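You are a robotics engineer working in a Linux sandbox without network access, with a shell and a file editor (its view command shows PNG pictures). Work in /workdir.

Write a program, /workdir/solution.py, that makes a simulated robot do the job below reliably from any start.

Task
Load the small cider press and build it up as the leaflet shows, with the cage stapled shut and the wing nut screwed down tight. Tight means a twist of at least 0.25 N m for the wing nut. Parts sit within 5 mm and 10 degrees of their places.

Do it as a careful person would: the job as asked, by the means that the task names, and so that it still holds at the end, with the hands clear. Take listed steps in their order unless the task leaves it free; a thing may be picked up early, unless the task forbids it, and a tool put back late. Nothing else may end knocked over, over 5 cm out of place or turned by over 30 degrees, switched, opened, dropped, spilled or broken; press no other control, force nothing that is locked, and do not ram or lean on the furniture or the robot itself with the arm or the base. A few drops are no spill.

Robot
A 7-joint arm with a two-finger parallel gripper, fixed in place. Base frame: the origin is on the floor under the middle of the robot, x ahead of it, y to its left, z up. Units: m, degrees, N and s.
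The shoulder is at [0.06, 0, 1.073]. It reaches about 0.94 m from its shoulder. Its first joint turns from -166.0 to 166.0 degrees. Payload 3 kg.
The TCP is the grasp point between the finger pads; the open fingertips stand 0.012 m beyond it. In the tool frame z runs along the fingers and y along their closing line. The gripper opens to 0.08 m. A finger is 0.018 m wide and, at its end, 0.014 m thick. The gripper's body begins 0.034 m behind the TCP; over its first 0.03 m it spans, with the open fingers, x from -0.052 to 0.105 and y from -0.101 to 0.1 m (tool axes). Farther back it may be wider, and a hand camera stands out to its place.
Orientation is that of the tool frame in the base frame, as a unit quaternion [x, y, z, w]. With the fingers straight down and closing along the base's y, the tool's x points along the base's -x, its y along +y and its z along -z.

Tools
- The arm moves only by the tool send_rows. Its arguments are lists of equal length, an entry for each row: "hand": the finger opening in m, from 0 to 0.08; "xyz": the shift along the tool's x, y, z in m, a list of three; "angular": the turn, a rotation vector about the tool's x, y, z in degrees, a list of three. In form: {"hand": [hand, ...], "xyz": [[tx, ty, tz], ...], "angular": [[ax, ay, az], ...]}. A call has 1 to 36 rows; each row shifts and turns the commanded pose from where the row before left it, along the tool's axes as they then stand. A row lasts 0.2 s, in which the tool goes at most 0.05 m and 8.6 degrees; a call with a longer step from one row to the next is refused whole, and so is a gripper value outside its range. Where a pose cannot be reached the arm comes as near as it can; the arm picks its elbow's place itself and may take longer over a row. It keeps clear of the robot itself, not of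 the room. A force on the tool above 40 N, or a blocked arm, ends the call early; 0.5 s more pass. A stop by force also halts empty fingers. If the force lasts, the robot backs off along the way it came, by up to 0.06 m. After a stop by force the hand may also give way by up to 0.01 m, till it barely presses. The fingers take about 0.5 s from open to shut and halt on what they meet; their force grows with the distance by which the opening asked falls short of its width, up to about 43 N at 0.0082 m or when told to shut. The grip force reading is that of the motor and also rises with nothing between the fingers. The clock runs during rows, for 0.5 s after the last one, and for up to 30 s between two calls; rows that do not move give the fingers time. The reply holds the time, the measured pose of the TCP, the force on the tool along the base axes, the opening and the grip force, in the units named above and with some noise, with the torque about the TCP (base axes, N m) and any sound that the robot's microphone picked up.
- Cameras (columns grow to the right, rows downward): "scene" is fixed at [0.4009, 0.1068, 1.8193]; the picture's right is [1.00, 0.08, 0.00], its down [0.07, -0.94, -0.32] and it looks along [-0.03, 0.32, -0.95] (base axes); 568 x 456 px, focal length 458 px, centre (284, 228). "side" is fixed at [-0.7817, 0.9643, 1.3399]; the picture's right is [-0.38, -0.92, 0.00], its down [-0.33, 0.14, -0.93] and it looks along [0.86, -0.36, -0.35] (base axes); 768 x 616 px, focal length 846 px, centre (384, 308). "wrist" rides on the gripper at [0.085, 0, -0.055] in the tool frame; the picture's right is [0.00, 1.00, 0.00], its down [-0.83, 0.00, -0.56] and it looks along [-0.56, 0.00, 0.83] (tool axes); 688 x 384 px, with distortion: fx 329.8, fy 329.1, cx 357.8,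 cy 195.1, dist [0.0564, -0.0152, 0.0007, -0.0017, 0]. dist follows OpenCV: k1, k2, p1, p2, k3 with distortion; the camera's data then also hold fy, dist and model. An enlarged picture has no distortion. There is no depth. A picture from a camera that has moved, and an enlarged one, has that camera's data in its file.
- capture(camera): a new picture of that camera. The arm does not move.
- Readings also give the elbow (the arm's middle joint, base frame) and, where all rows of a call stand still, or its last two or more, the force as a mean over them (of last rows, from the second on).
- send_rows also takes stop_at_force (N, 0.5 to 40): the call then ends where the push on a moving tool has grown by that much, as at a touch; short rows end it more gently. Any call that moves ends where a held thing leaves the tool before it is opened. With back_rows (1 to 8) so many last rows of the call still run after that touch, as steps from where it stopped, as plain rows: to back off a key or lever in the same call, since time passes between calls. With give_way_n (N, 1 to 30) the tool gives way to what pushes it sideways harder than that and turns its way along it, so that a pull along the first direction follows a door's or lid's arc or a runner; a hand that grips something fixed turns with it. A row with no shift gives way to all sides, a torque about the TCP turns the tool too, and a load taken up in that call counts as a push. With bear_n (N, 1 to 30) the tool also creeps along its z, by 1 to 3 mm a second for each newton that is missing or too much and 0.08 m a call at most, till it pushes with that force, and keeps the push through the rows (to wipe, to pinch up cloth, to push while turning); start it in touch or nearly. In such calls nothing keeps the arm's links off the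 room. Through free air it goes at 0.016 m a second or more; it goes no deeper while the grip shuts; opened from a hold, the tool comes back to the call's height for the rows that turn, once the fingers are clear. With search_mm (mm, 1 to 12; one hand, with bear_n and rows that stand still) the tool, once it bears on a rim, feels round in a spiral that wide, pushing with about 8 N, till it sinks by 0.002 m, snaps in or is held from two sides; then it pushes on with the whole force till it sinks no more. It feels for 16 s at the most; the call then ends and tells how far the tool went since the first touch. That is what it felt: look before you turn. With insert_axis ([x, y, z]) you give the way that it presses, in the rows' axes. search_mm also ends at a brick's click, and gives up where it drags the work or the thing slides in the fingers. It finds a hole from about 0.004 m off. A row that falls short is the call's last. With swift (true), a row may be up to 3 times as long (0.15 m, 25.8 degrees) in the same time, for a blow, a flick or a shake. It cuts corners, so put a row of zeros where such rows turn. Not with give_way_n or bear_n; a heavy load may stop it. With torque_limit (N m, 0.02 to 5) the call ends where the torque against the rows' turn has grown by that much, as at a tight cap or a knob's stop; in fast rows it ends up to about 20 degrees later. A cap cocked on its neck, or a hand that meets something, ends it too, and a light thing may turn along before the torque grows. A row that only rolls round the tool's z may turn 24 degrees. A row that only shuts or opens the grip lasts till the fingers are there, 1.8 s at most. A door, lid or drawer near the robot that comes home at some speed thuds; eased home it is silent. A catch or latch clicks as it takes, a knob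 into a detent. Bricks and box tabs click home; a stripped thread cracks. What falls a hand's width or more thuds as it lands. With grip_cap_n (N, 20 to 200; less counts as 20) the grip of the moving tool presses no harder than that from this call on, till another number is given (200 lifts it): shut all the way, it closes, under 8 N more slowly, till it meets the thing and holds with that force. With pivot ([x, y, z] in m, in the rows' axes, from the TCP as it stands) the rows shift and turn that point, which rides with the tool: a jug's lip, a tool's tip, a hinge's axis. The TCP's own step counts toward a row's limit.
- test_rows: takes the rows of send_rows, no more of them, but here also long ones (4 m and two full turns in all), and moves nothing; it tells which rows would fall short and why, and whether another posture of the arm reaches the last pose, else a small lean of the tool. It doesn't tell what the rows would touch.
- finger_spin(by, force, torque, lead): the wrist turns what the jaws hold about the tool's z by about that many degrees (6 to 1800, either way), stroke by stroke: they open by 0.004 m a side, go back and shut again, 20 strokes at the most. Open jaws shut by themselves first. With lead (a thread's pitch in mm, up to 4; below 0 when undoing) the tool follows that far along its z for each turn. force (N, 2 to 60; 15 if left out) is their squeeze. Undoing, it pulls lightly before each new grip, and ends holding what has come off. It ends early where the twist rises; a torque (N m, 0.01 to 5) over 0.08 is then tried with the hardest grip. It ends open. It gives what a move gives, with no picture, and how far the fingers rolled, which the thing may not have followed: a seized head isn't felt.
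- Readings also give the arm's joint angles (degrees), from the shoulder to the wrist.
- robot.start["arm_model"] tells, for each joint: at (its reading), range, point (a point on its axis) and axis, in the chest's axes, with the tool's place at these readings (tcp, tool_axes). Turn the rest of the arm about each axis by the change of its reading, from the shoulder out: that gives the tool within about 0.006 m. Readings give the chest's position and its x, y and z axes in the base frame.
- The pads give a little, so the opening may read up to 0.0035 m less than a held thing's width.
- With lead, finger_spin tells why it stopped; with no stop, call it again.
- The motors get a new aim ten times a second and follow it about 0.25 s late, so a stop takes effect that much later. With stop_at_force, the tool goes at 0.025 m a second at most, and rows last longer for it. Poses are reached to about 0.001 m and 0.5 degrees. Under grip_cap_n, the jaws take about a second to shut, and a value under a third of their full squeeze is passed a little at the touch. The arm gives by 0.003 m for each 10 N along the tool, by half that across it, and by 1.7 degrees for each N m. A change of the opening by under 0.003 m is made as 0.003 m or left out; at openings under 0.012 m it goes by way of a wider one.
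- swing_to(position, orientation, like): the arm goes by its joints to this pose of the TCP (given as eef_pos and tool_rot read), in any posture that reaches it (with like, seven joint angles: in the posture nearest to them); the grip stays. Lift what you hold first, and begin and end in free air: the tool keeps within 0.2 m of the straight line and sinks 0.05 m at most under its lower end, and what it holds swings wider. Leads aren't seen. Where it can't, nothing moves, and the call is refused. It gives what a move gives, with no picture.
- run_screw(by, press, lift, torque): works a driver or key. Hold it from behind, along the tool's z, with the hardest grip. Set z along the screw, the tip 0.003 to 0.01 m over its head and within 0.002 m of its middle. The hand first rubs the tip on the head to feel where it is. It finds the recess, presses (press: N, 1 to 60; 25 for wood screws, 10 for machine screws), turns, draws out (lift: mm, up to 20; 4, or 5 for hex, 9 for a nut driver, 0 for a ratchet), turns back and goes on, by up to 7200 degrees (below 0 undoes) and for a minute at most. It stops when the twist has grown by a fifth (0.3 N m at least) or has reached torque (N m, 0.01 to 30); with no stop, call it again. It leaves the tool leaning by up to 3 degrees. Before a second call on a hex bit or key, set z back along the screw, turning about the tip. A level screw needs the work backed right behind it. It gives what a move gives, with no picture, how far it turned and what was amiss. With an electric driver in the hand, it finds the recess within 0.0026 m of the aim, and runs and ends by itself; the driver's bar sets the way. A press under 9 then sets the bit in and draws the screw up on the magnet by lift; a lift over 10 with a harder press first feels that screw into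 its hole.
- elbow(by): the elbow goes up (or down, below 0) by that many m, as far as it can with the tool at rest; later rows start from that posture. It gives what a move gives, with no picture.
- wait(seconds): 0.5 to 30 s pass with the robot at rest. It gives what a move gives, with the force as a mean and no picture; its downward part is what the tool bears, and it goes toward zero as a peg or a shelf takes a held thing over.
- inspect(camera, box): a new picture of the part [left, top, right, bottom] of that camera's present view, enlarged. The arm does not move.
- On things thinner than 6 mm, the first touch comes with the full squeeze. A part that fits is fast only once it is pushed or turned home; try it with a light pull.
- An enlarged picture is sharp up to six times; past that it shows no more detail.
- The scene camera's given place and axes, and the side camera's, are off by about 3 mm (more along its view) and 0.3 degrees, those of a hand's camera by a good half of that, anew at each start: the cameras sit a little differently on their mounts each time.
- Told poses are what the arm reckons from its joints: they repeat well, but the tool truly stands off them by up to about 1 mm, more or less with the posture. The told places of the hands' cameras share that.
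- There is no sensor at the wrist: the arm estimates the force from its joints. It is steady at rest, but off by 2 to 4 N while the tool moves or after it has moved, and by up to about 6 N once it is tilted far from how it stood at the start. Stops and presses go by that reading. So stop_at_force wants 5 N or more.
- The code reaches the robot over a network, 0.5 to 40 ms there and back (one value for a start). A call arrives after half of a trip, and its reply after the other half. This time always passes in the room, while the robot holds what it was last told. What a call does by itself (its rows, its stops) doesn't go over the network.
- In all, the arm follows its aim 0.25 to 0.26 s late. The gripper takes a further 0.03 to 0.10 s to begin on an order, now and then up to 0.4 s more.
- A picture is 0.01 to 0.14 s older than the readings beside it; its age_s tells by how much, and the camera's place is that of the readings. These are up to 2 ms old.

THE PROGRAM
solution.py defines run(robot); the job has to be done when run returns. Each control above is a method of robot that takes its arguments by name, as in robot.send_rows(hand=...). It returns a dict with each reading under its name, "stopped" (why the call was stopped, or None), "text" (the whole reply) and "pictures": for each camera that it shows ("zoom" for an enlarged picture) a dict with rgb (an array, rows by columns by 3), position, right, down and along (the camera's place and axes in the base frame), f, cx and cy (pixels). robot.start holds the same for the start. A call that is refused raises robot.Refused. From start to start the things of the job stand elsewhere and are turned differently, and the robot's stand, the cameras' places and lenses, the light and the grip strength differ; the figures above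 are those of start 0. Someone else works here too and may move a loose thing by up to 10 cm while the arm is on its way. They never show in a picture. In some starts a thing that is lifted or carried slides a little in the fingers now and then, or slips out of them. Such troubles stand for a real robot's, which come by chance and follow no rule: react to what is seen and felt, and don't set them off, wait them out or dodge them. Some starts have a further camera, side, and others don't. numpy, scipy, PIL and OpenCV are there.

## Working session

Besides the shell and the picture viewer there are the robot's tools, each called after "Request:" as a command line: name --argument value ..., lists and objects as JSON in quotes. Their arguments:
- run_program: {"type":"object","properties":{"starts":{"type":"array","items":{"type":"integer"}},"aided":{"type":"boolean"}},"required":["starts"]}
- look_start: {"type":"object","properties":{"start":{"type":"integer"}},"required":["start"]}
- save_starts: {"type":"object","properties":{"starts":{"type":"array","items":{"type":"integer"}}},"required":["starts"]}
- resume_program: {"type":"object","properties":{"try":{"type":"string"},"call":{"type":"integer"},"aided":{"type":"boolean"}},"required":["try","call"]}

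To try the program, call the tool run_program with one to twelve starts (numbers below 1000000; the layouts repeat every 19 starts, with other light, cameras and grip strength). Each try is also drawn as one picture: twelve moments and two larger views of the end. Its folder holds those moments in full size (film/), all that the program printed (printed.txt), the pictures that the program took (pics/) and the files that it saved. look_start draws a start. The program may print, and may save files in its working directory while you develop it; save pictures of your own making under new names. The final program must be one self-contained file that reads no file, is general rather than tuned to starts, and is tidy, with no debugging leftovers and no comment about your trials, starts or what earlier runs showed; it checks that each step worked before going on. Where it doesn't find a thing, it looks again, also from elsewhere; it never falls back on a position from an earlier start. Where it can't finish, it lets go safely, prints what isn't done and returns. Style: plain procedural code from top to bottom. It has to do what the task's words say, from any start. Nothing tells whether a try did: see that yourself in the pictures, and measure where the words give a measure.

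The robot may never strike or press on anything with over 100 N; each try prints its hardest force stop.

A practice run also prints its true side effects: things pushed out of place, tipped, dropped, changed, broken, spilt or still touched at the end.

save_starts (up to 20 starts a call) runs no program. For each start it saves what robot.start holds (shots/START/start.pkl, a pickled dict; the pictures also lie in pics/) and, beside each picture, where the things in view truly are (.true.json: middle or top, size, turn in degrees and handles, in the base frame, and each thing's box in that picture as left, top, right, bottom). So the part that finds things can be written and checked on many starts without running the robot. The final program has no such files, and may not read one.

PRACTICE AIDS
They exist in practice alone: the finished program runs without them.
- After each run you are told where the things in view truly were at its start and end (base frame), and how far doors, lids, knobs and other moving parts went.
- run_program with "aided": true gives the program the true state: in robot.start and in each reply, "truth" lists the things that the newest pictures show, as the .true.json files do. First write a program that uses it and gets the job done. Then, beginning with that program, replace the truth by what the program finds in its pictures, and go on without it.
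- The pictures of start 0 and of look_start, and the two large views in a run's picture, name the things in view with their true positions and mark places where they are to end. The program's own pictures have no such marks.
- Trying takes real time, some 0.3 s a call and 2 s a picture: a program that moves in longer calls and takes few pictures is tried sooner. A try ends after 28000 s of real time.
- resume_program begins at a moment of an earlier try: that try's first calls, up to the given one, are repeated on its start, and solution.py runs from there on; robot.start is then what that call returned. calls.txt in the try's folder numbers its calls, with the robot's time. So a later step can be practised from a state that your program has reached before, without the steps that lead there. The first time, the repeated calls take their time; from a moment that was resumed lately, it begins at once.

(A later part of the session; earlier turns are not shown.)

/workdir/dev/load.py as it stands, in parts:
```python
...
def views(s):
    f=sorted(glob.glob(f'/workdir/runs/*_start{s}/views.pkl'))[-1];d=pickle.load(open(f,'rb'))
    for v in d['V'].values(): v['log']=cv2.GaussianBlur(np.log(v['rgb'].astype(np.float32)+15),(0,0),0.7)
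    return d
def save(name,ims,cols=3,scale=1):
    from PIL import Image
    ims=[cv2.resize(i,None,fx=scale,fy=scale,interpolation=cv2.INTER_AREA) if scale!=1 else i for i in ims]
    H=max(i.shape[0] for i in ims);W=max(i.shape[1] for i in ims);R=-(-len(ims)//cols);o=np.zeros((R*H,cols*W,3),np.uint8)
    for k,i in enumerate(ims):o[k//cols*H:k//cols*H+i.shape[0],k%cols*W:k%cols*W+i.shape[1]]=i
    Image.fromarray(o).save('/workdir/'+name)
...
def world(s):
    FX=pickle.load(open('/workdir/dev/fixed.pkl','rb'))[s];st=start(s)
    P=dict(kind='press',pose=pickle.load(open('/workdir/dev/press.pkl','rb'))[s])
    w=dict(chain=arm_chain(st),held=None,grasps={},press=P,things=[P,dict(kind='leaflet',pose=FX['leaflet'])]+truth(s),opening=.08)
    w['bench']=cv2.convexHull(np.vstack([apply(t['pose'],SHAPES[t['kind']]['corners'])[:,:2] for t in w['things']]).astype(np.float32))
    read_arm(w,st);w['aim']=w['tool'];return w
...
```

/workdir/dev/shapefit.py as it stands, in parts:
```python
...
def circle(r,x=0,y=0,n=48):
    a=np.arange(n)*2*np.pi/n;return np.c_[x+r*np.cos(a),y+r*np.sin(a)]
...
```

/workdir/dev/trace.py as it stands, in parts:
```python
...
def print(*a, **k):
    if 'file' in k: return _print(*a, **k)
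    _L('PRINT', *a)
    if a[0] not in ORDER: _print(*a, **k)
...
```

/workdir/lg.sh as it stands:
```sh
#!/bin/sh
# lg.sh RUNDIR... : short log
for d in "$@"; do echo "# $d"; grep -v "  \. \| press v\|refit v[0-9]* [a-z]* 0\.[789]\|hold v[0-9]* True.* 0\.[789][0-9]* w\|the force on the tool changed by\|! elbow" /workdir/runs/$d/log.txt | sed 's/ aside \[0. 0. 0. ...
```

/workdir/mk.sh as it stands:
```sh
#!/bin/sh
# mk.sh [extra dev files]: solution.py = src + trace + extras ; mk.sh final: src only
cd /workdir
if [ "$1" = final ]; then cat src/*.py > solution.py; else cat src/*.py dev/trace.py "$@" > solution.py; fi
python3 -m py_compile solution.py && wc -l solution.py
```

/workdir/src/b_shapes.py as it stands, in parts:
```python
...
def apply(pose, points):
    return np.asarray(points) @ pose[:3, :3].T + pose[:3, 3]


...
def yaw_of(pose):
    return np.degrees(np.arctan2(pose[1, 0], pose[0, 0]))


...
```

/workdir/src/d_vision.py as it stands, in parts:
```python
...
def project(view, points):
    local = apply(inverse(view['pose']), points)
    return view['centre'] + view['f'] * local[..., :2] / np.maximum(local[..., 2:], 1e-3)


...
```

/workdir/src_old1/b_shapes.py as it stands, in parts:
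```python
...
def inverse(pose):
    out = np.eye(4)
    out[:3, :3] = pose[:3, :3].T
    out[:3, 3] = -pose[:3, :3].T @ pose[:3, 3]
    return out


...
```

```bash
cd /workdir && cat src/e_find.py dev/trace.py
```

```text
# ---------------------------------------------------------------- finding things

# Log red/green, log green/blue and log green of each thing against the bench's wood: the mean and the spread.
COLOURS = {
    'press': ((0.75, -0.1, -0.8), (0.25, 0.12, 0.5)), 'plate': ((0.73, -0.12, -0.75), (0.22, 0.1, 0.4)),
    'leaflet': ((-0.19, -0.22, 0.5), (0.07, 0.08, 0.5)), 'nut': ((-0.2, -0.25, -1.1), (0.11, 0.13, 0.5)),
    'bundle': ((-0.02, 0.25, 0.42), (0.06, 0.07, 0.35)), 'cage': ((0.12, 0.13, -0.2), (0.08, 0.13, 0.5)),
    'block': ((0.21, 0.07, -0.38), (0.075, 0.1, 0.4)), 'board': ((0.065, 0.14, 0.1), (0.06, 0.06, 0.45)),
    'holder': ((0.02, 0.12, 0.37), (0.055, 0.06, 0.3)), 'staple': ((0.05, 0.63, 0.15), (0.11, 0.2, 0.6)),
    'bench': ((0, 0.02, 0), (0.08, 0.08, 0.6)), 'iron': ((-0.2, -0.25, -1.15), (0.15, 0.18, 0.6)),
}
# How a part that has fallen over may lie: the direction of its frame that then points down.
DOWNS = dict(bundle=[(0, -1, 0), (0, 1, 0)], cage=[(0, 1, 0), (0, -1, 0)], staple=[(1, 0, 0), (0, 1, 0)],
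             board=[(0, 0, 1), (0, 0.73, 0.68), (0, -0.92, 0.4)], block=[(1, 0, 0), (0, 1, 0)], plate=[(0, 0, 1), (1, 0, 0)],
             nut=[(0.3, 1, 0), (0, 1, 0), (-0.3, 1, 0), (0, 0.67, 0.74)])
FARTHEST = 1.02  # nothing farther from the robot's middle could be reached
SYMMETRY = dict(plate=10, nut=180, block=180, holder=180, staple=180)


def likeness(view, kind):
    """From 0 to 1, how much each pixel has the colour of a kind of thing."""
    if 'tones' not in view:
        tones = view['log'] @ np.float32([[1, 0, 0], [-1, 1, 1], [0, -1, 0]])
        some = tones[::4, ::4].reshape(-1, 3)
        wood = some[(some[:, 0] > 0) & (some[:, 0] < 0.4) & (some[:, 1] > 0.12) & (some[:, 1] < 0.45)]
        view['tones'] = tones - np.median(wood if len(wood) > 50 else some, axis=0)
    mean, spread = np.float32(COLOURS[kind])
    return np.exp(-0.5 * (((view['tones'] - mean) / spread) ** 2).sum(2))


def bench_mask(view):
    """The hull of the largest wooden face in a picture."""
    wood = cv2.morphologyEx((likeness(view, 'bench') > 0.3).astype(np.uint8), cv2.MORPH_OPEN, np.ones((7, 7)))
    outlines = cv2.findContours(wood, cv2.RETR_EXTERNAL, cv2.CHAIN_APPROX_SIMPLE)[0]
    if view['camera'] == 'wrist' or not outlines:
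        return np.ones_like(wood)
    return cv2.dilate(cv2.fillConvexPoly(wood * 0, cv2.convexHull(max(outlines, key=cv2.contourArea)), 1), np.ones((15, 15)))


def silhouette(view, bodies):
    """The pixels that some bodies cover, as far as they lie ahead of the camera."""
    mask = np.zeros(view['rgb'].shape[:2], np.uint8)
    for points in (apply(pose, solid) for shape, pose in bodies for solid in shape['solids']):
        depths = (points - view['pose'][:3, 3]) @ view['pose'][:3, 2] - 0.02
        ahead, behind = np.flatnonzero(depths > 0)[:, None], depths <= 0
        cuts = points[ahead] + (points[behind] - points[ahead]) * (depths[ahead] / (depths[ahead] - depths[behind]))[..., None]
        if len(ahead):
            pixels = project(view, np.vstack([points[~behind], *cuts]))
            cv2.fillConvexPoly(mask, cv2.convexHull(np.clip(pixels, -30000, 30000).astype(np.int32)), 1)
    return mask > 0


def sample(image, pixels):
    return cv2.remap(image, (pixels - 0.5).astype(np.float32), None, cv2.INTER_LINEAR)


def edge_field(view):
    """The direction of the edges as a doubled angle, near 1 in length where they are strong."""
    if 'field' not in view:
        slope = (cv2.Sobel(view['log'], -1, 1, 0) + 1j * cv2.Sobel(view['log'], -1, 0, 1)) / 8
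        field = (slope ** 2).sum(2) / ((np.abs(slope) ** 2).sum(2) + 0.045 ** 2)
        blur = 1.3 * max(1, pixels_per_mm(view, on_level(view, view['centre'], BENCH + 0.03)[0]))
        view['field'] = cv2.GaussianBlur(np.dstack([field.real, field.imag]).astype(np.float32), (0, 0), blur)
    return view['field']


def grid(reach, step):
    line = np.arange(-reach, reach + step / 2, step)
    return np.stack([*np.meshgrid(line, line), np.zeros((len(line), len(line)))], axis=2)


def shifts_within(reach, step):
    return grid(reach, step).reshape(-1, 3)


def colour_spots(view, kind, centre, reach, others, count, height=None):
    """The places on the bench, about a centre, that have most of a thing's colour."""
    shape, step = SHAPES[kind], 4 * MM
    points = grid(reach, step) + [*centre[:2], BENCH + (0.7 * shape['high'][2] if height is None else height)]
    free, pixels = bench_mask(view) * ~silhouette(view, [*others, *view['hand']]), project(view, points)
    colour, edges = (cv2.GaussianBlur(sample(image * free, pixels), (0, 0), 0.25 * shape['radius'] / step)
                     for image in (likeness(view, kind), np.linalg.norm(edge_field(view), axis=2) ** 2))
    amount = colour * np.sqrt(edges) * (np.linalg.norm(points[..., :2], axis=2) < FARTHEST)
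    spots = []
    while len(spots) < count and amount.max() > 0.01:
        spots.append(points.reshape(-1, 3)[amount.argmax()])
        amount[np.linalg.norm(points - spots[-1], axis=2) < 0.7 * shape['radius']] = 0
    return spots


def match_edges(view, shape, poses, shifts, others=(), count=1):
    """Of all the poses with all the shifts, the few that lay most of a shape's edges on the picture's."""
    found, covered = [], silhouette(view, [*others, *view['hand']]).astype(np.float32)
    for pose in poses:
        points, _, normals, outline = seen_edges(view, shape, pose, most=220)
        if len(points) > 10:
            pixels = project(view, shifts[:, None] + points)
            doubled = np.c_[normals[:, 0] ** 2 - normals[:, 1] ** 2, 2 * normals.prod(1)] * (0.5 + outline[:, None])
            field = sample(edge_field(view), pixels) * (1 - sample(covered, pixels))[..., None]
            marks = np.einsum('spk,pk->s', field, doubled) / (0.5 + outline).sum()
            found.append((marks.max(), shift(*shifts[marks.argmax()]) @ pose))
    return [pose for _, pose in sorted(found, key=lambda f: -f[0])[:count]]


def evidence(view, kind, pose, others=()):
    """From 0 to 1, how well a picture bears out a thing at a pose, by its outlines and its colour."""
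    shape = SHAPES[kind]
    pixels, eye = np.argwhere(silhouette(view, [(shape, pose)]).T) + 0.5, view['pose'][:3, 3]
    pixels = pixels[::1 + len(pixels) // 400]
    distance = np.linalg.norm(apply(pose, shape['middle']) - eye) - 0.4 * shape['radius']
    points = eye + distance * unit(on_level(view, pixels, BENCH) - eye)
    seen = ~np.any([hidden(points, eye, *other) for other in [*others, *view['hand']]] + [np.zeros(len(points))], axis=0)
    if seen.sum() < max(30, 0.3 * len(seen)):
        return 0.0
    colour = sample(likeness(view, kind), pixels[None, seen]).mean() / (0.3 if kind == 'holder' else 0.4)
    mark = edge_support(view, shape, pose, others) * min(1, colour)
    if kind == 'cage':
        eyes = apply(pose, np.vstack([level(circle(5.4, x, EYE_Y, 12), EYE_TOP) for x in (-EYE_X, EYE_X)]) * MM)
        mark *= 0.6 + sample(likeness(view, 'iron'), project(view, eyes)[None]).mean()
    return mark


def search(view, kind, centre, reach, others, downs):
    """Where a thing of a kind most likely lies on the bench about a centre, in one of some attitudes: (evidence, pose)."""
    shape = SHAPES[kind]
    shifts = shifts_within(0.45 * shape['radius'] + 0.006, 2.5 * MM)
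    best = 0.0, None
    for spot in colour_spots(view, kind, centre, reach, others, 5):
        for down in downs:
            upright = down[2] < -0.9
            turns = np.arange(0, SYMMETRY.get(kind, 360) if upright or kind == 'block' else 360, np.clip(0.4 / shape['radius'], 6, 10))
            poses = [shift(*spot[:2], BENCH) @ turn(z=angle) @ resting(kind, down) for angle in turns]
            poses = [fit(view, shape, pose, others) for pose in match_edges(view, shape, poses, shifts, others, 3)]
            if kind == 'cage' and upright and poses:
                poses += [fit(view, shape, poses[0] @ turn(z=angle), others) for angle in SLAT_ANGLES[[2, 3, 5, 6]]]
            found = [(evidence(view, kind, pose, others) * (1 if upright else 0.95), pose)
                     for pose in poses if clearance([(shape, pose)], others, 0) > -0.006]
            best = max([best, *found], key=lambda f: f[0])
        if best[0] > 0.6:
            break
    return best


def find_parts(view, kinds, centre, reach, others, least, fallen_too):
    """Find things of these kinds. The surest are taken first, so that they don't distract from the rest."""
    found, missing = [], list(kinds)
    for needed in np.arange(0.5, least - 0.01, -0.1):
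        for kind in list(missing):
            downs = [UPRIGHT] * (kind != 'staple') + DOWNS.get(kind, []) * fallen_too
            mark, pose = search(view, kind, centre, reach, others + [body(thing) for thing in found], downs)
            if mark > needed:
                found.append(dict(kind=kind, pose=pose))
                missing.remove(kind)
    return found


def find_press(view, chain, centre, reach):
    """The press by its red tray, with its spout on the robot's side; None if the picture doesn't show it."""
    shape = SHAPES['press']
    for spot in colour_spots(view, 'press', centre, reach, [], 1, FLOOR * MM):
        poses = [shift(*spot[:2], BENCH) @ turn(z=angle) for angle in bearing(chain, spot)[0] - 90 + np.arange(-88, 89, 4)]
        pose = match_edges(view, shape, poses, shifts_within(0.02, 2.5 * MM))[0]
        pose = fit(view, shape, pose)
        if evidence(view, 'press', pose) > 0.2:
            return pose
    return None


def find_leaflet(view, press):
    """The leaflet that stands behind the press: (evidence, pose)."""
    shape, paper = SHAPES['leaflet'], cv2.GaussianBlur(likeness(view, 'leaflet'), (0, 0), 2)
    along, up = np.linspace(-0.2, 0.2, 30), np.linspace(0.05, 0.6, 8)
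    inside = np.vstack([level(np.c_[along, 0 * along + 0.006], 0.012), *[np.outer(up, [0, 0.135, 0.27]) + [x, 0, 0] for x in (-0.203, 0.203)]])
    outside = np.vstack([level(np.c_[along, 0 * along - 0.008], 0), *[np.outer(up, [0, 0.135, 0.27]) + [x, 0, 0] for x in (-0.219, 0.219)]])
    shifts = grid(0.3, 5 * MM)[40:100].reshape(-1, 3) @ press[:3, :3].T
    found = []
    for angle in range(-30, 31, 2):
        pose = press @ shift(y=0.2) @ turn(z=angle)
        marks = sum(sign * sample(paper, project(view, shifts[:, None] + apply(pose, points))).mean(1)
                    for sign, points in ((1, inside), (-1, outside)))
        found.append((marks.max(), shift(*shifts[marks.argmax()]) @ pose))
    mark, pose = max(found, key=lambda f: f[0])
    return mark, fit(view, shape, pose, spreads=(4, 3, 2))


# ---- development trace (not part of the final program)
import pickle as _pk, time as _tm, os as _os, traceback as _tb
_log = open('log.txt', 'w', buffering=1); _T0 = _tm.time(); _S = dict(n=0, v=0, w=None, depth=0)
np.set_printoptions(precision=2, suppress=True, linewidth=200)
def _L(*a): print(f"[{_S['n']} {_tm.time() - _T0:.0f}s]", *a, file=_log)
_print = print
def print(*a, **k):
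    if 'file' in k: return _print(*a, **k)
    _L('PRINT', *a)
    if a[0] not in ORDER: _print(*a, **k)
def _d(a, b):
    e = inverse(a) @ b; return f"{np.round(e[:3, 3] / MM, 1)} {np.round(rotation_of(e), 1)}"
class _Rob:
    def __init__(s, r): s.r = r; s.start = r.start; s.Refused = r.Refused
    def __getattr__(s, name):
        def f(**k):
            _S['n'] += 1; out = getattr(s.r, name)(**k)
            if out.get('truth'): _S['truth'] = out['truth']
            if name not in ('inspect', 'capture'):
                t = out['text']; extra = [l for l in t.split('\n') if l.split(':')[0] not in ('time_s', 'eef_pos', 'tool_rot', 'force', 'moment', 'grip_width', 'gripper_force', 'joint angles', 'elbow', 'chest position', 'chest axes', 'mean force', "joints allow a turn about the tool's z of")]
                extra = [l.split('; the commanded')[0][:150] for l in extra if not l.startswith(('stops so far', 'hardest press'))]
                if extra: _L('  !', name, {a: b for a, b in k.items() if a not in ('hand', 'xyz', 'angular')}, extra)
                _S['t'] = out.get('time_s')
            return out
        return f
def _state(w): return {k: v for k, v in w.items() if k not in ('robot', 'grasps')}
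def _wrap(name, before=None, after=None):
    g = globals()
    if name not in g: return
    f = g[name]
    def h(*a, **k):
        c = before(*a, **k) if before else None
        r = f(*a, **k)
        if after: after(r, c, *a, **k)
        return r
    g[name] = h
def _keep(r, c, w, *a, **k):
    _S['v'] += 1; r['id'] = _S['v']
    d = {k: v for k, v in r.items() if k not in ('log', 'hand', 'rgb')}; d['width'] = w['width']
    d['things'] = [dict(t) for t in w['things']]; d['held'] = [i for i, t in enumerate(w['things']) if t is w['held']]
    d['png'] = cv2.imencode('.png', r['rgb'])[1]; _pk.dump(d, open(f"v{_S['v']:03d}.pkl", 'wb'))
_wrap('wrist_view', None, _keep); _wrap('scene_view', None, _keep)
_wrap('refit', lambda w, v, t, *a, **k: t['pose'], lambda r, c, w, v, t, *a, **k: _L('refit', 'v%d' % v['id'], t['kind'], round(r, 2), _d(c, t['pose'])))
_wrap('see_hold', lambda w, v: w['held']['in_hand'], lambda r, c, w, v: _L('hold', 'v%d' % v['id'], r, _d(np.eye(4), w['held']['in_hand'] @ inverse(c)), round(edge_support(v, SHAPES[w['held']['kind']], v['tool'] @ w['held']['in_hand']), 2), 'w', w['width']))
_wrap('see_press', lambda w, v, k=None: [(t, t['pose']) for t in w['things'] if t is w['press'] or (t['kind'] == k and t.get('placed'))], lambda r, c, w, v, k=None: _L('press', 'v%d' % v['id'], [_d(p, t['pose']) for t, p in c]))
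_wrap('travel', None, lambda r, c, w, *a, **k: r or _pk.dump((_state(w), a), open(f"fail{_S['n']:03d}.pkl", 'wb')) or _L('travel failed', w['joints'], _d(a[0], w['tool'])))
def _snap(w, tag): _pk.dump(_state(w), open(f"w{_S['n']:03d}.pkl", 'wb')); _L('==', tag, 't', _S.get('t'))
_wrap('pick_up', lambda w, p: _snap(w, f"pick {p['thing']['kind']} {middle_of(p['thing']).round(3).tolist()} at {(p['grasp']['pose'][:3, 3] / MM).round()} lean {p['grasp']['lean']} skew {p['skew']} cost {p['cost']:.1f} aside {p['aside'] / MM}"))
_wrap('send', None, lambda r, c, w, poses, opening=None, **k: _L('  . %d rows' % len(poses), 'err', ((w['tool'] - poses[-1])[:3, 3] / MM).round(1), round(apart(w['tool'], poses[-1])[1], 1), 'z %.1f' % ((w['tool'][2, 3] - BENCH) / MM), 'F', w['force'], 'M', w['moment'], 'w', w['width'], 'q', w['joints'].round().astype(int)))
_wrap('set_elbow', lambda w: (_S['n'], w['joints']), lambda r, c, w: _S['n'] > c[0] and _L('  . elbow', c[1].round().astype(int), w['joints'].round().astype(int), _d(w['aim'], w['tool'])))
_wrap('screw_down', lambda w, *a: _snap(w, 'screw'))
_wrap('see_nut', None, lambda r, c, w, nut: _L('nut gap', round(r / MM, 1), round(yaw_of(nut['pose']))))
_wrap('tighten', None, lambda r, c, w, idle: _L('tighten', r, idle))
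_wrap('look_round', lambda w: _snap(w, 'look round %s' % [t['kind'] for t in w['things'] if t.get('lost')]))
_wrap('find_missing', lambda w, *a: len(w['things']), lambda r, c, w, v, *a: c > 2 and _L('found', 'v%d' % v['id'], [(t['kind'], middle_of(t).round(3).tolist(), round(yaw_of(t['pose'])), t.get('placed')) for t in w['things'][c:]]))
_wrap('put_on_bench', lambda w, spot: _L('== bench', spot[:2, 3]))
_wrap('measure_press', None, lambda r, c, w: _L('survey', [t['kind'][:2] for t in w['things']], 'mount', _d(np.eye(4), w['mount_error']['wrist'])))
_run = run
def run(robot):
    try: _run(_Rob(robot))
    except Exception: _L(_tb.format_exc()); raise
    _L('end', _S.get('t'))
```

```bash
cd /workdir && ./mk.sh
```

```text
2051 solution.py
```

Request:
run_program --starts '[42,50,54,53,55]'

```text
start 42: the program ran to its end; ended at 595 s after 381 calls; force stops 0; side effects: none; picture: runs/044_start42/film.png
truly, at the start (base frame, m): pulp bundle middle [0.036, 0.595, 0.771], turned 132.0 degrees; cage half middle [0.337, 0.651, 0.786], turned 148.0 degrees; cage staple middle [0.163, 0.577, 0.767], turned -25.0 degrees; half-moon board middle [0.449, 0.558, 0.758], turned 62.0 degrees; press block middle [0.209, 0.454, 0.75], turned -78.0 degrees; pulp bundle middle [0.328, 0.292, 0.771], turned 115.0 degrees; cage half middle [0.596, 0.353, 0.786], turned 127.0 degrees; cage staple middle [0.187, 0.628, 0.767], turned -25.0 degrees; half-moon board middle [0.639, 0.017, 0.758], turned -154.0 degrees; press block middle [0.481, 0.167, 0.75], turned 177.0 degrees; pressure plate middle [0.748, 0.075, 0.75], turned 44.0 degrees; wing nut middle [0.713, 0.234, 0.755], turned 108.0 degrees
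truly, at the end (base frame, m): pulp bundle middle [0.402, 0.402, 0.815], turned 136.0 degrees; cage half middle [0.4, 0.399, 0.83], turned 135.0 degrees; cage staple middle [0.371, 0.477, 0.871], turned -44.0 degrees; half-moon board middle [0.446, 0.446, 0.864], turned -45.0 degrees; press block middle [0.411, 0.438, 0.888], turned -46.0 degrees; pulp bundle middle [0.445, 0.446, 0.815], turned -45.0 degrees; cage half middle [0.449, 0.449, 0.83], turned -44.0 degrees; cage staple middle [0.478, 0.37, 0.871], turned -44.0 degrees; half-moon board middle [0.402, 0.402, 0.864], turned 135.0 degrees; press block middle [0.438, 0.411, 0.888], turned 134.0 degrees; pressure plate middle [0.425, 0.424, 0.908], turned 50.0 degrees; wing nut middle [0.424, 0.424, 0.934], turned 124.0 degrees; leaflet middle [0.624, 0.7, 0.873], turned -44.0 degrees; staple block middle [0.175, 0.602, 0.753], turned -25.0 degrees
The press is built up and the wing nut is tight.

start 50: the program ran to its end; ended at 558 s after 381 calls; force stops 0; side effects: none; picture: runs/044_start50/film.png
truly, at the start (base frame, m): pulp bundle middle [0.246, 0.452, 0.771], turned 155.0 degrees; cage half middle [0.342, 0.731, 0.786], turned -149.0 degrees; cage staple middle [0.111, 0.734, 0.767], turned -7.0 degrees; half-moon board middle [0.409, 0.616, 0.758], turned 134.0 degrees; press block middle [0.155, 0.53, 0.75], turned -61.0 degrees; pulp bundle middle [0.505, 0.288, 0.771], turned 97.0 degrees; cage half middle [0.714, 0.392, 0.786], turned 96.0 degrees; cage staple middle [0.118, 0.789, 0.767], turned -7.0 degrees; half-moon board middle [0.744, 0.101, 0.758], turned -152.0 degrees; press block middle [0.569, 0.339, 0.75], turned 41.0 degrees; pressure plate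 middle [0.577, 0.101, 0.75], turned -138.0 degrees; wing nut middle [0.624, 0.21, 0.755], turned -88.0 degrees
truly, at the end (base frame, m): pulp bundle middle [0.401, 0.473, 0.815], turned 135.0 degrees; cage half middle [0.449, 0.519, 0.83], turned -44.0 degrees; cage staple middle [0.479, 0.441, 0.871], turned -47.0 degrees; half-moon board middle [0.447, 0.518, 0.864], turned -45.0 degrees; press block middle [0.412, 0.51, 0.888], turned -46.0 degrees; pulp bundle middle [0.447, 0.517, 0.815], turned -44.0 degrees; cage half middle [0.399, 0.47, 0.83], turned 135.0 degrees; cage staple middle [0.371, 0.547, 0.871], turned -47.0 degrees; half-moon board middle [0.402, 0.473, 0.864], turned 135.0 degrees; press block middle [0.439, 0.483, 0.888], turned 134.0 degrees; pressure plate middle [0.425, 0.496, 0.908], turned -133.0 degrees; wing nut middle [0.424, 0.495, 0.934], turned -91.0 degrees; leaflet middle [0.636, 0.774, 0.873], turned -41.0 degrees
The press is built up and the wing nut is tight.

start 54: the program ran to its end; ended at 663 s after 443 calls; force stops 0; side effects: none; picture: runs/044_start54/film.png
truly, at the start (base frame, m): pulp bundle middle [0.198, 0.59, 0.771], turned 139.0 degrees; cage half middle [0.524, 0.667, 0.786], turned 146.0 degrees; cage staple middle [0.161, 0.693, 0.767], turned -42.0 degrees; half-moon board middle [0.343, 0.77, 0.758], turned -78.0 degrees; press block middle [0.152, 0.832, 0.75], turned -77.0 degrees; pulp bundle middle [0.39, 0.389, 0.771], turned -30.0 degrees; cage half middle [0.738, 0.444, 0.786], turned 95.0 degrees; cage staple middle [0.199, 0.734, 0.767], turned -42.0 degrees; half-moon board middle [0.634, 0.35, 0.758], turned -37.0 degrees; press block middle [0.79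, 0.24, 0.75], turned -20.0 degrees; pressure plate middle [0.547, 0.214, 0.75], turned -73.0 degrees; wing nut middle [0.701, 0.219, 0.755], turned -45.0 degrees
truly, at the end (base frame, m): pulp bundle middle [0.472, 0.473, 0.815], turned 136.0 degrees; cage half middle [0.52, 0.52, 0.83], turned -44.0 degrees; cage staple middle [0.441, 0.547, 0.871], turned -46.0 degrees; half-moon board middle [0.472, 0.473, 0.864], turned 135.0 degrees; press block middle [0.481, 0.51, 0.888], turned -45.0 degrees; pulp bundle middle [0.517, 0.517, 0.815], turned -45.0 degrees; cage half middle [0.47, 0.47, 0.83], turned 136.0 degrees; cage staple middle [0.55, 0.442, 0.871], turned -47.0 degrees; half-moon board middle [0.518, 0.518, 0.864], turned -45.0 degrees; press block middle [0.509, 0.483, 0.888], turned -45.0 degrees; pressure plate middle [0.495, 0.495, 0.908], turned -87.0 degrees; wing nut middle [0.495, 0.495, 0.934], turned -61.0 degrees; leaflet middle [0.672, 0.805, 0.873], turned -40.0 degrees
The press is built up and the wing nut is tight.

start 53: the program ran to its end; ended at 267 s after 179 calls; force stops 0; side effects: none; picture: runs/044_start53/film.png
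truly, at the start (base frame, m): pulp bundle middle [0.165, 0.557, 0.771], turned 38.0 degrees; cage half middle [0.335, 0.6, 0.786], turned -140.0 degrees; cage staple middle [0.14, 0.67, 0.767], turned -15.0 degrees; half-moon board middle [0.401, 0.528, 0.758], turned -139.0 degrees; press block middle [0.012, 0.635, 0.75], turned -66.0 degrees; pulp bundle middle [0.43, 0.219, 0.771], turned 100.0 degrees; cage half middle [0.547, 0.362, 0.786], turned 61.0 degrees; cage staple middle [0.154, 0.724, 0.767], turned -15.0 degrees; half-moon board middle [0.568, 0.17, 0.758], turned 52.0 degrees; press block middle [0.63, 0.05, 0.75], turned 25.0 degrees; pressure plate middle [0.808, 0.202, 0.75], turned 64.0 degrees; wing nut middle [0.682, 0.211, 0.755], turned 163.0 degrees; staple block middle [0.147, 0.697, 0.753], turned -15.0 degrees
truly, at the end (base frame, m): pulp bundle middle [0.411, 0.411, 0.815], turned -44.0 degrees; cage half middle [0.364, 0.364, 0.83], turned 135.0 degrees; cage staple middle [0.443, 0.334, 0.871], turned -47.0 degrees; half-moon board middle [0.401, 0.528, 0.758], turned -139.0 degrees; press block middle [0.012, 0.635, 0.75], turned -66.0 degrees; pulp bundle middle [0.367, 0.366, 0.815], turned 135.0 degrees; cage half middle [0.414, 0.413, 0.83], turned -45.0 degrees; cage staple middle [0.541, 0.361, 0.745], turned 80.0 degrees; half-moon board middle [0.568, 0.17, 0.758], turned 52.0 degrees; press block middle [0.63, 0.05, 0.75], turned 25.0 degrees; pressure plate middle [0.808, 0.202, 0.75], turned 64.0 degrees; wing nut middle [0.682, 0.211, 0.755], turned 163.0 degrees; leaflet middle [0.601, 0.676, 0.873], turned -41.0 degrees
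Not done: no staple can be reached. Still to be fitted: staple, board, block, plate, nut.

start 55: the program ran to its end; ended at 659 s after 427 calls; force stops 0; side effects: none; picture: runs/044_start55/film.png
truly, at the start (base frame, m): pulp bundle middle [0.339, 0.514, 0.771], turned -75.0 degrees; cage half middle [0.508, 0.628, 0.786], turned 79.0 degrees; cage staple middle [0.286, 0.661, 0.767], turned -28.0 degrees; half-moon board middle [0.157, 0.747, 0.758], turned 71.0 degrees; press block middle [0.212, 0.609, 0.75], turned 37.0 degrees; pulp bundle middle [0.691, 0.255, 0.771], turned -50.0 degrees; cage half middle [0.897, 0.277, 0.786], turned 36.0 degrees; cage staple middle [0.312, 0.711, 0.767], turned -28.0 degrees; half-moon board middle [0.415, 0.353, 0.758], turned 144.0 degrees; press block middle [0.544, 0.326, 0.75], turned 30.0 degrees; pressure plate middle [0.61, 0.177, 0.75], turned -103.0 degrees; wing nut middle [0.687, 0.431, 0.755], turned 9.0 degrees
truly, at the end (base frame, m): pulp bundle middle [0.507, 0.438, 0.815], turned 134.0 degrees; cage half middle [0.506, 0.435, 0.83], turned 134.0 degrees; cage staple middle [0.582, 0.406, 0.871], turned -42.0 degrees; half-moon board middle [0.553, 0.483, 0.864], turned -45.0 degrees; press block middle [0.545, 0.447, 0.888], turned -44.0 degrees; pulp bundle middle [0.553, 0.482, 0.815], turned -45.0 degrees; cage half middle [0.555, 0.485, 0.83], turned -46.0 degrees; cage staple middle [0.478, 0.514, 0.871], turned -42.0 degrees; half-moon board middle [0.509, 0.438, 0.864], turned 135.0 degrees; press block middle [0.518, 0.475, 0.888], turned 136.0 degrees; pressure plate middle [0.531, 0.46, 0.908], turned -89.0 degrees; wing nut middle [0.53, 0.46,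 0.934], turned 2.0 degrees; leaflet middle [0.765, 0.713, 0.873], turned -42.0 degrees; staple block middle [0.299, 0.686, 0.753], turned -28.0 degrees
The press is built up and the wing nut is tight.
```

```bash
cd /workdir && W=170 ./lg.sh 044_start53 | grep -v "nut gap\|found v[0-9]* \[\]" | grep -v "down -\?[01]\.\| True \[" | tail -60; for s in 42 50 54 55; do W=150 ./lg.sh 044_start$s | grep -i "look round\|left the\|!\|bench" | head; done
```

```text
# 044_start53
30 survey ['pr', 'le', 'pl', 'bu', 'bu', 'ho', 'bo', 'bo', 'ca', 'ca', 'bl', 'bl', 'nu', 'st', 'st'] mount [-1.8  1.4 -0.1] [ 0. -0.  0.]
30 == pick bundle [0.165, 0.556, 0.771] at [19. 30. 56.] lean 17 cost 1.8
52 == pick bundle [0.432, 0.218, 0.771] at [-19.  30.  56.] lean 24 cost 1.9
72 == pick cage [0.336, 0.6, 0.786] at [ 0. 61. 86.] lean 52 cost 1.4
93 == pick cage [0.549, 0.361, 0.786] at [ 0. 61. 86.] lean 45 cost 2.0
113 == pick staple [0.154, 0.722, 0.768] at [ 0.  0. 16.] lean 0 cost 0.1
126   ! send_rows {} ['heard: thud', 'stopped in row 27: the held thing left the tool']
126 travel failed [ 49.7   7.5 -12.1 134.6   3.4  38.3 -98.5] [31.1  0.  -2.4] [0.1 0.3 0.2]
127 == look round ['staple']
130 refit v28 staple 0 [ 0. -0.  0.] [-0. -0. -0.]
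130 found v28 [('staple', [0.542, 0.36, 0.745], 168, None)]
130 == pick staple [0.139, 0.669, 0.768] at [ 0.  0. 16.] lean 0 cost 0.3
140   ! send_rows {} ['stopped in row 7: the held thing left the tool']
140 travel failed [ 69.9  27.8   1.9 113.8  -1.   38.2  49.3] [-310.7  -32.4   60.2] [  0.4  -0.  110.6]
141 == look round ['staple']
145 refit v32 staple 0.52 [3.3 7.8 0. ] [-0.  -0.  -0.1]
145 refit v32 staple 0 [ 0. -0.  0.] [-0. -0. -0.]
145 refit v32 staple 0 [0. 0. 0.] [ 0. -0.  0.]
145 refit v32 staple 0.58 [-1.1 -8.8 -0. ] [ 0.   0.  -4.8]
145 found v32 [('staple', [0.187, 0.594, 0.745], -82, None)]
145 == pick staple [0.187, 0.594, 0.745] at [-10.  -0.  15.] lean 24 cost 2.2
168 == look round ['staple']
171 refit v38 staple 0 [ 0. -0.  0.] [-0. -0. -0.]
171 refit v38 staple 0 [ 0. -0.  0.] [-0. -0. -0.]
171 refit v38 staple 0 [-0.  0.  0.] [-0.  0.  0.]
171 found v38 [('staple', [0.542, 0.36, 0.745], 105, None)]
171 == look round ['staple']
174 refit v39 staple 0 [ 0. -0.  0.] [-0. -0. -0.]
174 refit v39 staple 0 [ 0. -0.  0.] [-0. -0. -0.]
174 refit v39 staple 0 [-0.  0.  0.] [-0.  0.  0.]
174 found v39 [('staple', [0.542, 0.36, 0.745], 73, None)]
174 == look round ['staple']
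177 refit v40 staple 0 [ 0. -0.  0.] [-0. -0. -0.]
177 refit v40 staple 0 [ 0. -0.  0.] [-0. -0. -0.]
177 refit v40 staple 0 [-0.  0.  0.] [-0.  0.  0.]
177 found v40 [('staple', [0.542, 0.36, 0.745], -106, None)]
177 Not done: no staple can be reached. Still to be fitted: staple, board, block, plate, nut.
179 end 266.8
369   ! send_rows {'torque_limit': 0.45} ['stopped in row 20: the torque grew by the amount asked']
372   ! send_rows {'torque_limit': 0.45} ['stopped in row 30: the torque grew by the amount asked']
196 == bench [0.25 0.55]
265 == bench [0.21 0.6 ]
431   ! send_rows {'torque_limit': 0.45} ['stopped in row 22: the torque grew by the amount asked']
85   ! send_rows {} ['stopped in row 9: the held thing left the tool']
86 == look round ['cage']
119 == bench [0.73 0.27]
417   ! send_rows {'torque_limit': 0.45} ['stopped in row 10: the torque grew by the amount asked']
```

View /workdir/runs/044_start53/film.png

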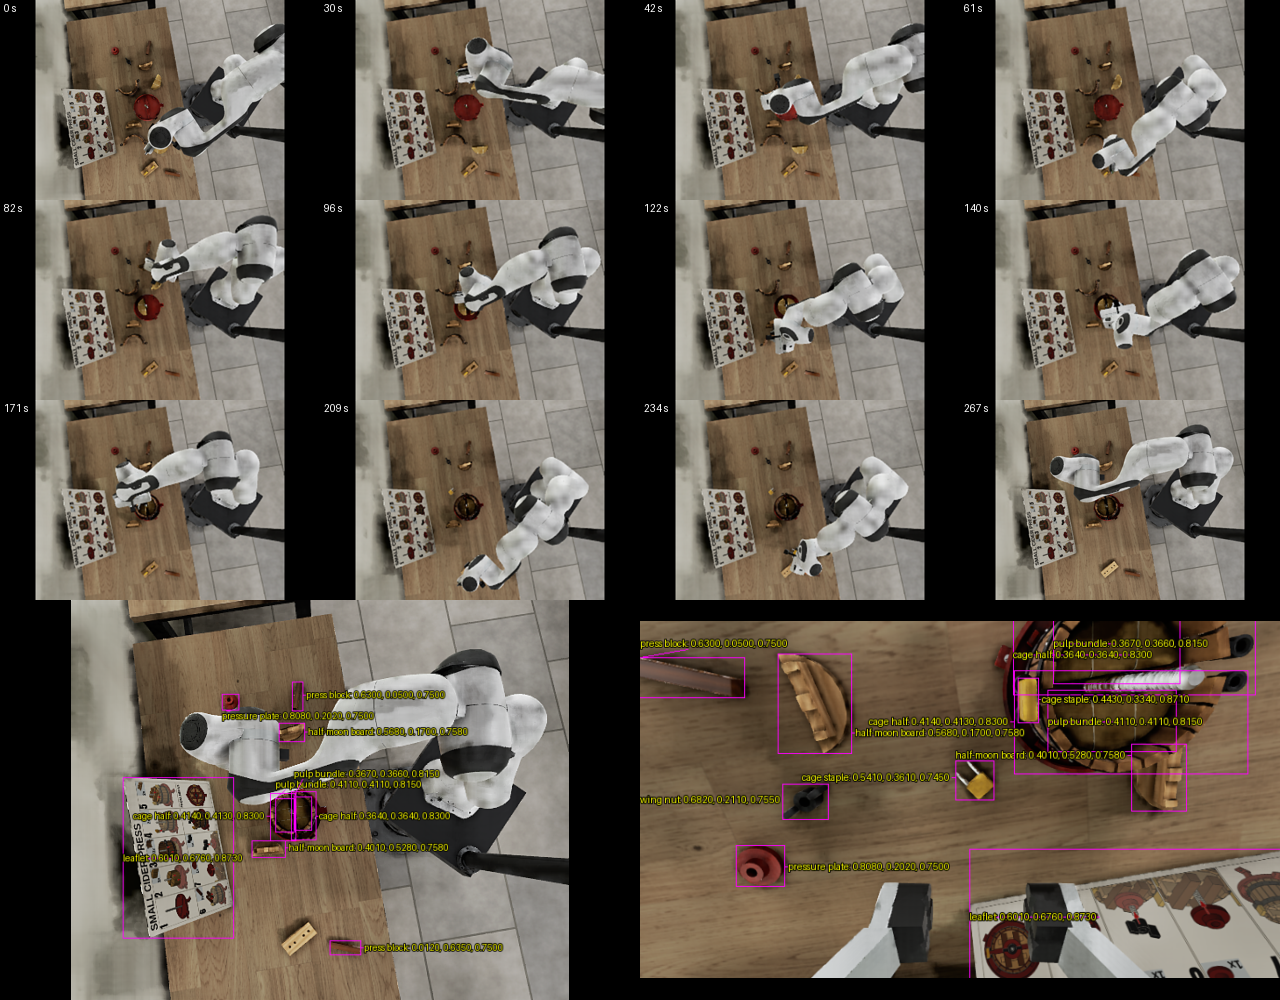

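```bash
cd /workdir && cat dev/load.py && cat dev/t21.py | head -30 && cat dev/lab.py dev/x_drop.py && cat rs.py && sed -n 1,80p src/d_vision.py
```

```text
import glob,sys,pickle,json
for _f in sorted(glob.glob('/workdir/src/*.py')): exec(compile(open(_f).read(),_f,'exec'))
NAMES={'pulp bundle':('bundle',31),'cage half':('cage',34.4),'cage staple':('staple',0),'half-moon board':('board',31),'press block':('block',0),'pressure plate':('plate',0),'wing nut':('nut',0),'staple block':('holder',0)}
def from_truth(t):
    k,o=NAMES[t['name']]
    return dict(kind=k,pose=shift(t['centre'][0],t['centre'][1],t['foot_top_z'][0]+(0.021 if k=='staple' else 0))@turn(z=t['yaw'])@shift(y=-o*MM))
def truth(s):
    T={}
    for c in ['scene','wrist','side']:
        for t in json.load(open(f'/workdir/shots/{s}/pics/000_{c}.true.json'))['things']:T[(t['name'],tuple(t['centre']))]=t
    L=[from_truth(t) for t in T.values() if t['name']!='staple block']
    st=[t for t in L if t['kind']=='staple'];h=between(st[0]['pose'],st[1]['pose'],.5);h[2,3]=.74
    return L+[dict(kind='holder',pose=h)]
def start(s): return pickle.load(open(f'/workdir/shots/{s}/start.pkl','rb'))
def views(s):
    f=sorted(glob.glob(f'/workdir/runs/*_start{s}/views.pkl'))[-1];d=pickle.load(open(f,'rb'))
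    for v in d['V'].values(): v['log']=cv2.GaussianBlur(np.log(v['rgb'].astype(np.float32)+15),(0,0),0.7)
    return d
def save(name,ims,cols=3,scale=1):
    from PIL import Image
    ims=[cv2.resize(i,None,fx=scale,fy=scale,interpolation=cv2.INTER_AREA) if scale!=1 else i for i in ims]
    H=max(i.shape[0] for i in ims);W=max(i.shape[1] for i in ims);R=-(-len(ims)//cols);o=np.zeros((R*H,cols*W,3),np.uint8)
    for k,i in enumerate(ims):o[k//cols*H:k//cols*H+i.shape[0],k%cols*W:k%cols*W+i.shape[1]]=i
    Image.fromarray(o).save('/workdir/'+name)
def draw(view,bodies,im=None,col=(0,255,0),k=1,r=0):
    im=cv2.resize(view['rgb'],None,fx=k,fy=k,interpolation=cv2.INTER_CUBIC) if im is None else im
    for sh,p in bodies:
        px=seen_edges(view,sh,p,most=2000)[1]*k
        for x,y in px.astype(int): im[y:y+1+(k>1),x:x+1+(k>1)]=col
    return im
def world(s):
    FX=pickle.load(open('/workdir/dev/fixed.pkl','rb'))[s];st=start(s)
    P=dict(kind='press',pose=pickle.load(open('/workdir/dev/press.pkl','rb'))[s])
    w=dict(chain=arm_chain(st),held=None,grasps={},press=P,things=[P,dict(kind='leaflet',pose=FX['leaflet'])]+truth(s),opening=.08)
    w['bench']=cv2.convexHull(np.vstack([apply(t['pose'],SHAPES[t['kind']]['corners'])[:,:2] for t in w['things']]).astype(np.float32))
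    read_arm(w,st);w['aim']=w['tool'];return w
def vload(run,i):
    d=pickle.load(open(sorted(glob.glob(f'/workdir/runs/{run}*/v{i:03d}.pkl'),key=len)[0],'rb'));d['rgb']=cv2.imdecode(d['png'],1)
    d['log']=cv2.GaussianBlur(np.log(d['rgb'].astype(np.float32)+15),(0,0),0.7);d['hand']=fingers(d['tool'],d['width']) if 'tool' in d else []
    return d
def vbodies(v): return [(SHAPES[t['kind']],v['tool']@t['in_hand'] if i in v['held'] else t['pose']) for i,t in enumerate(v['things'])]
def vdraw(v,k=1):
    im=cv2.resize(v['rgb'],None,fx=k,fy=k,interpolation=cv2.INTER_CUBIC);B=vbodies(v)
    for i,(sh,p) in enumerate(B):
        for x,y in (seen_edges(v,sh,p,B[:i]+B[i+1:]+v['hand'],most=900)[1]*k).astype(int): im[y,x]=(0,255,0)
    return im
def show(run,ids,cols=3,over=True,k=1): save('a.png',[vdraw(vload(run,i),k) if over else vload(run,i)['rgb'] for i in ids],cols)
exec(open('/workdir/dev/load.py').read())
import time
np.set_printoptions(precision=2,suppress=True,linewidth=200)
def wload(run,n):
    w=pickle.load(open(sorted(glob.glob(f'/workdir/runs/{run}*/w{n:03d}.pkl'),key=len)[0],'rb'));w['grasps']={};return w
if __name__=='__main__':
    w=wload(sys.argv[1],int(sys.argv[2]));kind=sys.argv[3]
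    for t in loose(w,[kind]):
        print(t['pose'],t.get('lost'),'down',down_of(t))
        t0=time.time();p=plan_direct(w,[t],free_places(w,kind));print('direct',p and (p['cost'],p['grasp']['lean']),time.time()-t0)
        t0=time.time();p=best_pick(w,t,1.5);print('pick',p and (p['cost'],p['grasp']['lean'],p['grasp']['down'],p['grasp']['later'],p['grasp']['pose'][:3,3]/MM),time.time()-t0)
        if p:
            t0=time.time();s=spot_on_bench(w,t,p['grasp']);print('spot',s,time.time()-t0)
            later=built_up_to(w,kind)
            rest=resting(kind,p['grasp']['down'])
            print([(round(c,1),g['lean'],g['pose'][:3,3]/MM) for c,g in best_placings(later,dict(kind=kind,pose=rest),free_places(w,kind))])
LAB=[('bundle',(0,-1,0)),('board',(0,-.92,.4)),('bundle',(0,1,0)),('board',(0,0,1))]


# ---- drop lab: topple parts on purpose and let the program right them
import os as _o
def _topple(w, kind, aim):
    aim = unit(np.array(aim, float)); h, a = np.linspace(-1, 1, 2000), 2.39996 * np.arange(2000)
    downs = np.c_[np.sqrt(1 - h ** 2)[:, None] * np.c_[np.cos(a), np.sin(a)], h]
    good = np.vstack([aim, downs]); gentle = kind == 'bundle'
    if gentle: good = downs[(downs @ downs[comes_to_rest(kind, downs) @ aim < 0.95].T).max(1) < np.cos(0.15)]
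    options = []
    for thing in loose(w, [kind]):
        if fallen(thing): continue
        for g in grasps_of(w, thing):
            d = [(apply(f, s['corners']) @ good.T).max(0) for s, f in [(SHAPES[kind], np.eye(4))] + gripper(g['pose'], min(.08, g["width"] + .012))]
            falls = np.max([d[0], d[1] + .01, d[2] + .003, d[3] + .003], axis=0) - d[0]; leans = np.degrees(np.arccos(good @ g['pose'][:3, 2]))
            c = np.where((leans < 85) & (falls < .07), falls / (.01 if gentle else .03) + (leans / (60 if gentle else 80)) ** 2 + (2 if gentle else 6) * np.linalg.norm(good - aim, axis=1), np.inf); i = c.argmin()
            if np.isfinite(c[i]): options.append((c[i] + g['cost'] / 2, thing, g, raised(resting(kind, good[i]), falls[i])))
    for c, thing, g, rel in sorted(options, key=lambda o: o[0])[:120:2]:
        pick = pick_option(w, thing, g)
        if not pick or pick['cost'] > 6: continue
        obs = obstacles_of(w, [thing]); best = (np.inf, None)
        for p in shifts_within(0.5, 0.03) + w['press']['pose'][:3, 3]:
            if 0.45 < bearing(w['chain'], p)[1] < 0.72 and cv2.pointPolygonTest(w['bench'], p[:2], True) > 0.01 and clearance([(SHAPES['plate'], shift(*p))], obs, .07) >= .055:
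                for yaw in range(0, 360, 30):
                    spot = shift(*p) @ turn(z=yaw) @ rel; cc = np.linalg.norm(p - middle_of(thing)) * 2
                    if cc < best[0]: best = min(best, (cc + max(tightness(w, spot @ g['pose'] @ shift(z=-b), g["width"] + .012, obs) for b in (0, .06)), spot), key=lambda b: b[0])
                if best[0] < 1.2: break
        if best[1] is None: continue
        if not pick_up(w, pick): return _topple(w, kind, aim) if not thing.get('lost') else None
        if not travel(w, raised(best[1], .02) @ inverse(thing['in_hand'])): _L('LAB no travel'); stand_clear(w); return None
        move(w, [best[1] @ inverse(thing['in_hand'])], .005, stop_at_force=8); let_go(w, True); thing.update(pose=best[1], lost=True); w['dropped'] = True
        return middle_of(thing)
def _truth(kind, at):
    name = dict(bundle='bundle', cage='cage half', board='board', block='press block', plate='plate', nut='nut', staple='cage staple')[kind]
    T = _S.get('truth') or []; T = T.get('things', T) if isinstance(T, dict) else T
    T = [t for t in T if name in t['name']]
    t = min(T, key=lambda t: np.linalg.norm(np.array(t['centre']) - at), default=None)
    return t and (t['centre'], t.get('foot_top_z'), t.get('yaw'))
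def build(w):
    for kind, aim in LAB:
        _L('LAB topple', kind, aim); at = _topple(w, kind, aim)
        if at is None: _L('LAB could not'); continue
        for step in range(4):
            if missing_kinds(w) or any(t.get('lost') for t in w['things']): look_round(w)
            thing = min(loose(w, [kind]), key=lambda t: np.linalg.norm(middle_of(t) - at) - fallen(t)); at = middle_of(thing)
            _L('LAB lies', kind, down_of(thing), at.round(3).tolist(), 'truth', _truth(kind, at))
            if not fallen(thing) or step == 3: break
            if not move_aside(w, thing): _L('LAB no way'); break
            at = middle_of(thing)
        print('lab', kind, aim, 'steps', step, 'fallen', fallen(thing))
#!/usr/bin/env python3
# rs.py RUN CALL [extra files]: build solution.py that goes on from runs/RUN*/wCALL.pkl
import sys,glob,pickle,base64,zlib,os
w=pickle.load(open(sorted(glob.glob(f'/workdir/runs/{sys.argv[1]}*/w{int(sys.argv[2]):03d}.pkl'),key=len)[0],'rb'))
w['lens']={k:dict(v,rgb=getattr(v['rgb'],'shape',v['rgb'])) for k,v in w['lens'].items()}
open('/tmp/state.py','w').write('_STATE = %r\n_S["n"] = %d\n'%(base64.b64encode(zlib.compress(pickle.dumps(w))),int(sys.argv[2])))
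os.system('/workdir/mk.sh /tmp/state.py dev/resume.py '+' '.join(sys.argv[3:]))

# ---------------------------------------------------------------- pictures

def camera_pose(picture):
    pose = shift(*picture['position'])
    pose[:3, :3] = Rotation.from_matrix(np.c_[picture['right'], picture['down'], picture['along']]).as_matrix()
    return pose


def make_view(w, camera, picture):
    """A picture with its camera's pose, put right by what is known of that camera's mount."""
    told = camera_pose(picture)
    view = dict(camera=camera, told=told, pose=told @ w['mount_error'][camera], f=picture['f'],
                centre=np.array([picture['cx'], picture['cy']]), rgb=picture['rgb'], hand=[],
                log=cv2.GaussianBlur(np.log(picture['rgb'].astype(np.float32) + 15), (0, 0), 0.7))
    if camera == 'wrist':
        view['tool'] = told @ inverse(w['mount'])
        view['hand'] = fingers(view['tool'], w['width'])
    return view


def project(view, points):
    local = apply(inverse(view['pose']), points)
    return view['centre'] + view['f'] * local[..., :2] / np.maximum(local[..., 2:], 1e-3)


def on_level(view, pixels, z):
    """Where the rays through some pixels meet the level z."""
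    flat = (np.atleast_2d(pixels) - view['centre']) / view['f']
    rays = np.c_[flat, np.ones(len(flat))] @ view['pose'][:3, :3].T
    return view['pose'][:3, 3] + rays * (z - view['pose'][2, 3]) / np.minimum(rays[:, 2:], -1e-3)


def in_picture(view, pixels, border=3):
    return ((pixels > border) & (pixels < np.array(view['rgb'].shape[1::-1]) - border)).all(-1)


def enlarge(w, camera, centre, width):
    """A new picture of a part of a camera's view, so many pixels wide."""
    size = np.array(w['lens'][camera]['rgb'].shape[1::-1])
    span = size * np.clip(width / size[0], 1 / 6, 1)
    corner = np.clip(centre - span / 2, 0, size - span)
    reply = w['robot'].inspect(camera=camera, box=[int(round(v)) for v in (*corner, *(corner + span))])
    return make_view(w, camera, reply['pictures']['zoom'])


def wrist_view(w, points=None, border=25):
    """A picture from the wrist, enlarged about some points if given."""
    lens = w['lens']['wrist']
    size = np.array(lens['rgb'].shape[1::-1])
    if points is None:
        return enlarge(w, 'wrist', size / 2, size[0])
    whole = dict(pose=w['tool'] @ w['mount'], f=lens['f'], centre=np.array([lens['cx'], lens['cy']]))
    pixels = np.clip(project(whole, points), 0, size)
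    low, high = pixels.min(0) - border, pixels.max(0) + border
    return enlarge(w, 'wrist', (low + high) / 2, ((high - low) / size).max() * size[0])


def scene_view(w, points):
    """One sharp picture of the part of the scene camera's view that holds the points, joined from enlarged ones."""
    lens = w['lens']['scene']
    size = np.array(lens['rgb'].shape[1::-1])
    whole = dict(pose=camera_pose(lens), f=lens['f'], centre=np.array([lens['cx'], lens['cy']]))
    pixels = np.clip(project(whole, points), 0, size)
    low, high = pixels.min(0), pixels.max(0)
    scale = (lens['position'][2] - BENCH) / lens['f'] / MM
    span = size / scale
    centre = (whole['centre'] - low) * scale
    joined = np.zeros((*((high - low) * scale).astype(int)[::-1], 3), np.uint8)
    columns, rows = (np.linspace(a + s / 2, b - s / 2, int(np.ceil((b - a) / (0.96 * s)))) for a, b, s in zip(low, high, span))
    for x in columns:
        for y in rows:
            tile = enlarge(w, 'scene', np.array([x, y]), span[0])
            k = lens['f'] * scale / tile['f']
            warp = np.c_[k * np.eye(2), centre - 0.5 - k * (tile['centre'] - 0.5)]
            cv2.warpAffine(tile['rgb'], warp, joined.shape[1::-1], joined, borderMode=cv2.BORDER_TRANSPARENT)
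    return make_view(w, 'scene', dict(lens, rgb=joined, f=lens['f'] * scale, cx=centre[0], cy=centre[1]))


# ---------------------------------------------------------------- fitting shapes to edges
```

```bash
cd /workdir && export OMP_NUM_THREADS=1 OPENBLAS_NUM_THREADS=1
cat > dev/t32.py <<'E'
exec(open('/workdir/dev/load.py').read())
ims=[]
for s in range(19):
    V=views(s)['V'];v=V['scene'];w=world(s);P=w['press']['pose']
    xs=np.arange(-.9,.9,.004);ys=np.arange(.4,-.55,-.004)
    pts=np.stack([*np.meshgrid(xs,ys),np.zeros((len(ys),len(xs)))],2)
    im=cv2.remap(V['whole']['rgb'],(project(V['whole'],apply(P,pts))-.5).astype(np.float32),None,cv2.INTER_LINEAR)
    r=apply(inverse(P),w['chain']['points'][0]);print(s,(r*1000).round(),round(yaw_of(P),1))
    cv2.circle(im,(int((r[0]+.9)/.004),int((.4-r[1])/.004)),4,(0,255,0),-1);cv2.putText(im,str(s),(5,20),0,.6,(255,255,0),2)
    ims.append(im)
save('a.png',ims,4,.8)
E
python3 dev/t32.py
```

```text
0 [ 192. -607.  333.] -45.0
1 [  43. -558.  333.] -45.0
2 [ 108. -608.  333.] -135.0
3 [  -8. -558.  333.] -45.0
4 [  42. -558.  333.] -45.0
5 [-190. -500.  333.] 0.0
6 [ 143. -608.  333.] -45.0
7 [  43. -608.  333.] -45.0
8 [   0. -640.  333.] -90.0
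9 [  50. -640.  333.] -90.0
10 [  -7. -658.  333.] -45.0
11 [  92. -607.  333.] -45.0
12 [  92. -608.  333.] -45.0
13 [  92. -558.  333.] -45.0
14 [ 142. -608.  333.] -45.0
15 [  42. -508.  333.] -45.0
16 [  43. -658.  333.] -45.0
17 [  -8. -657.  333.] -45.0
18 [  93. -658.  333.] -45.0
```

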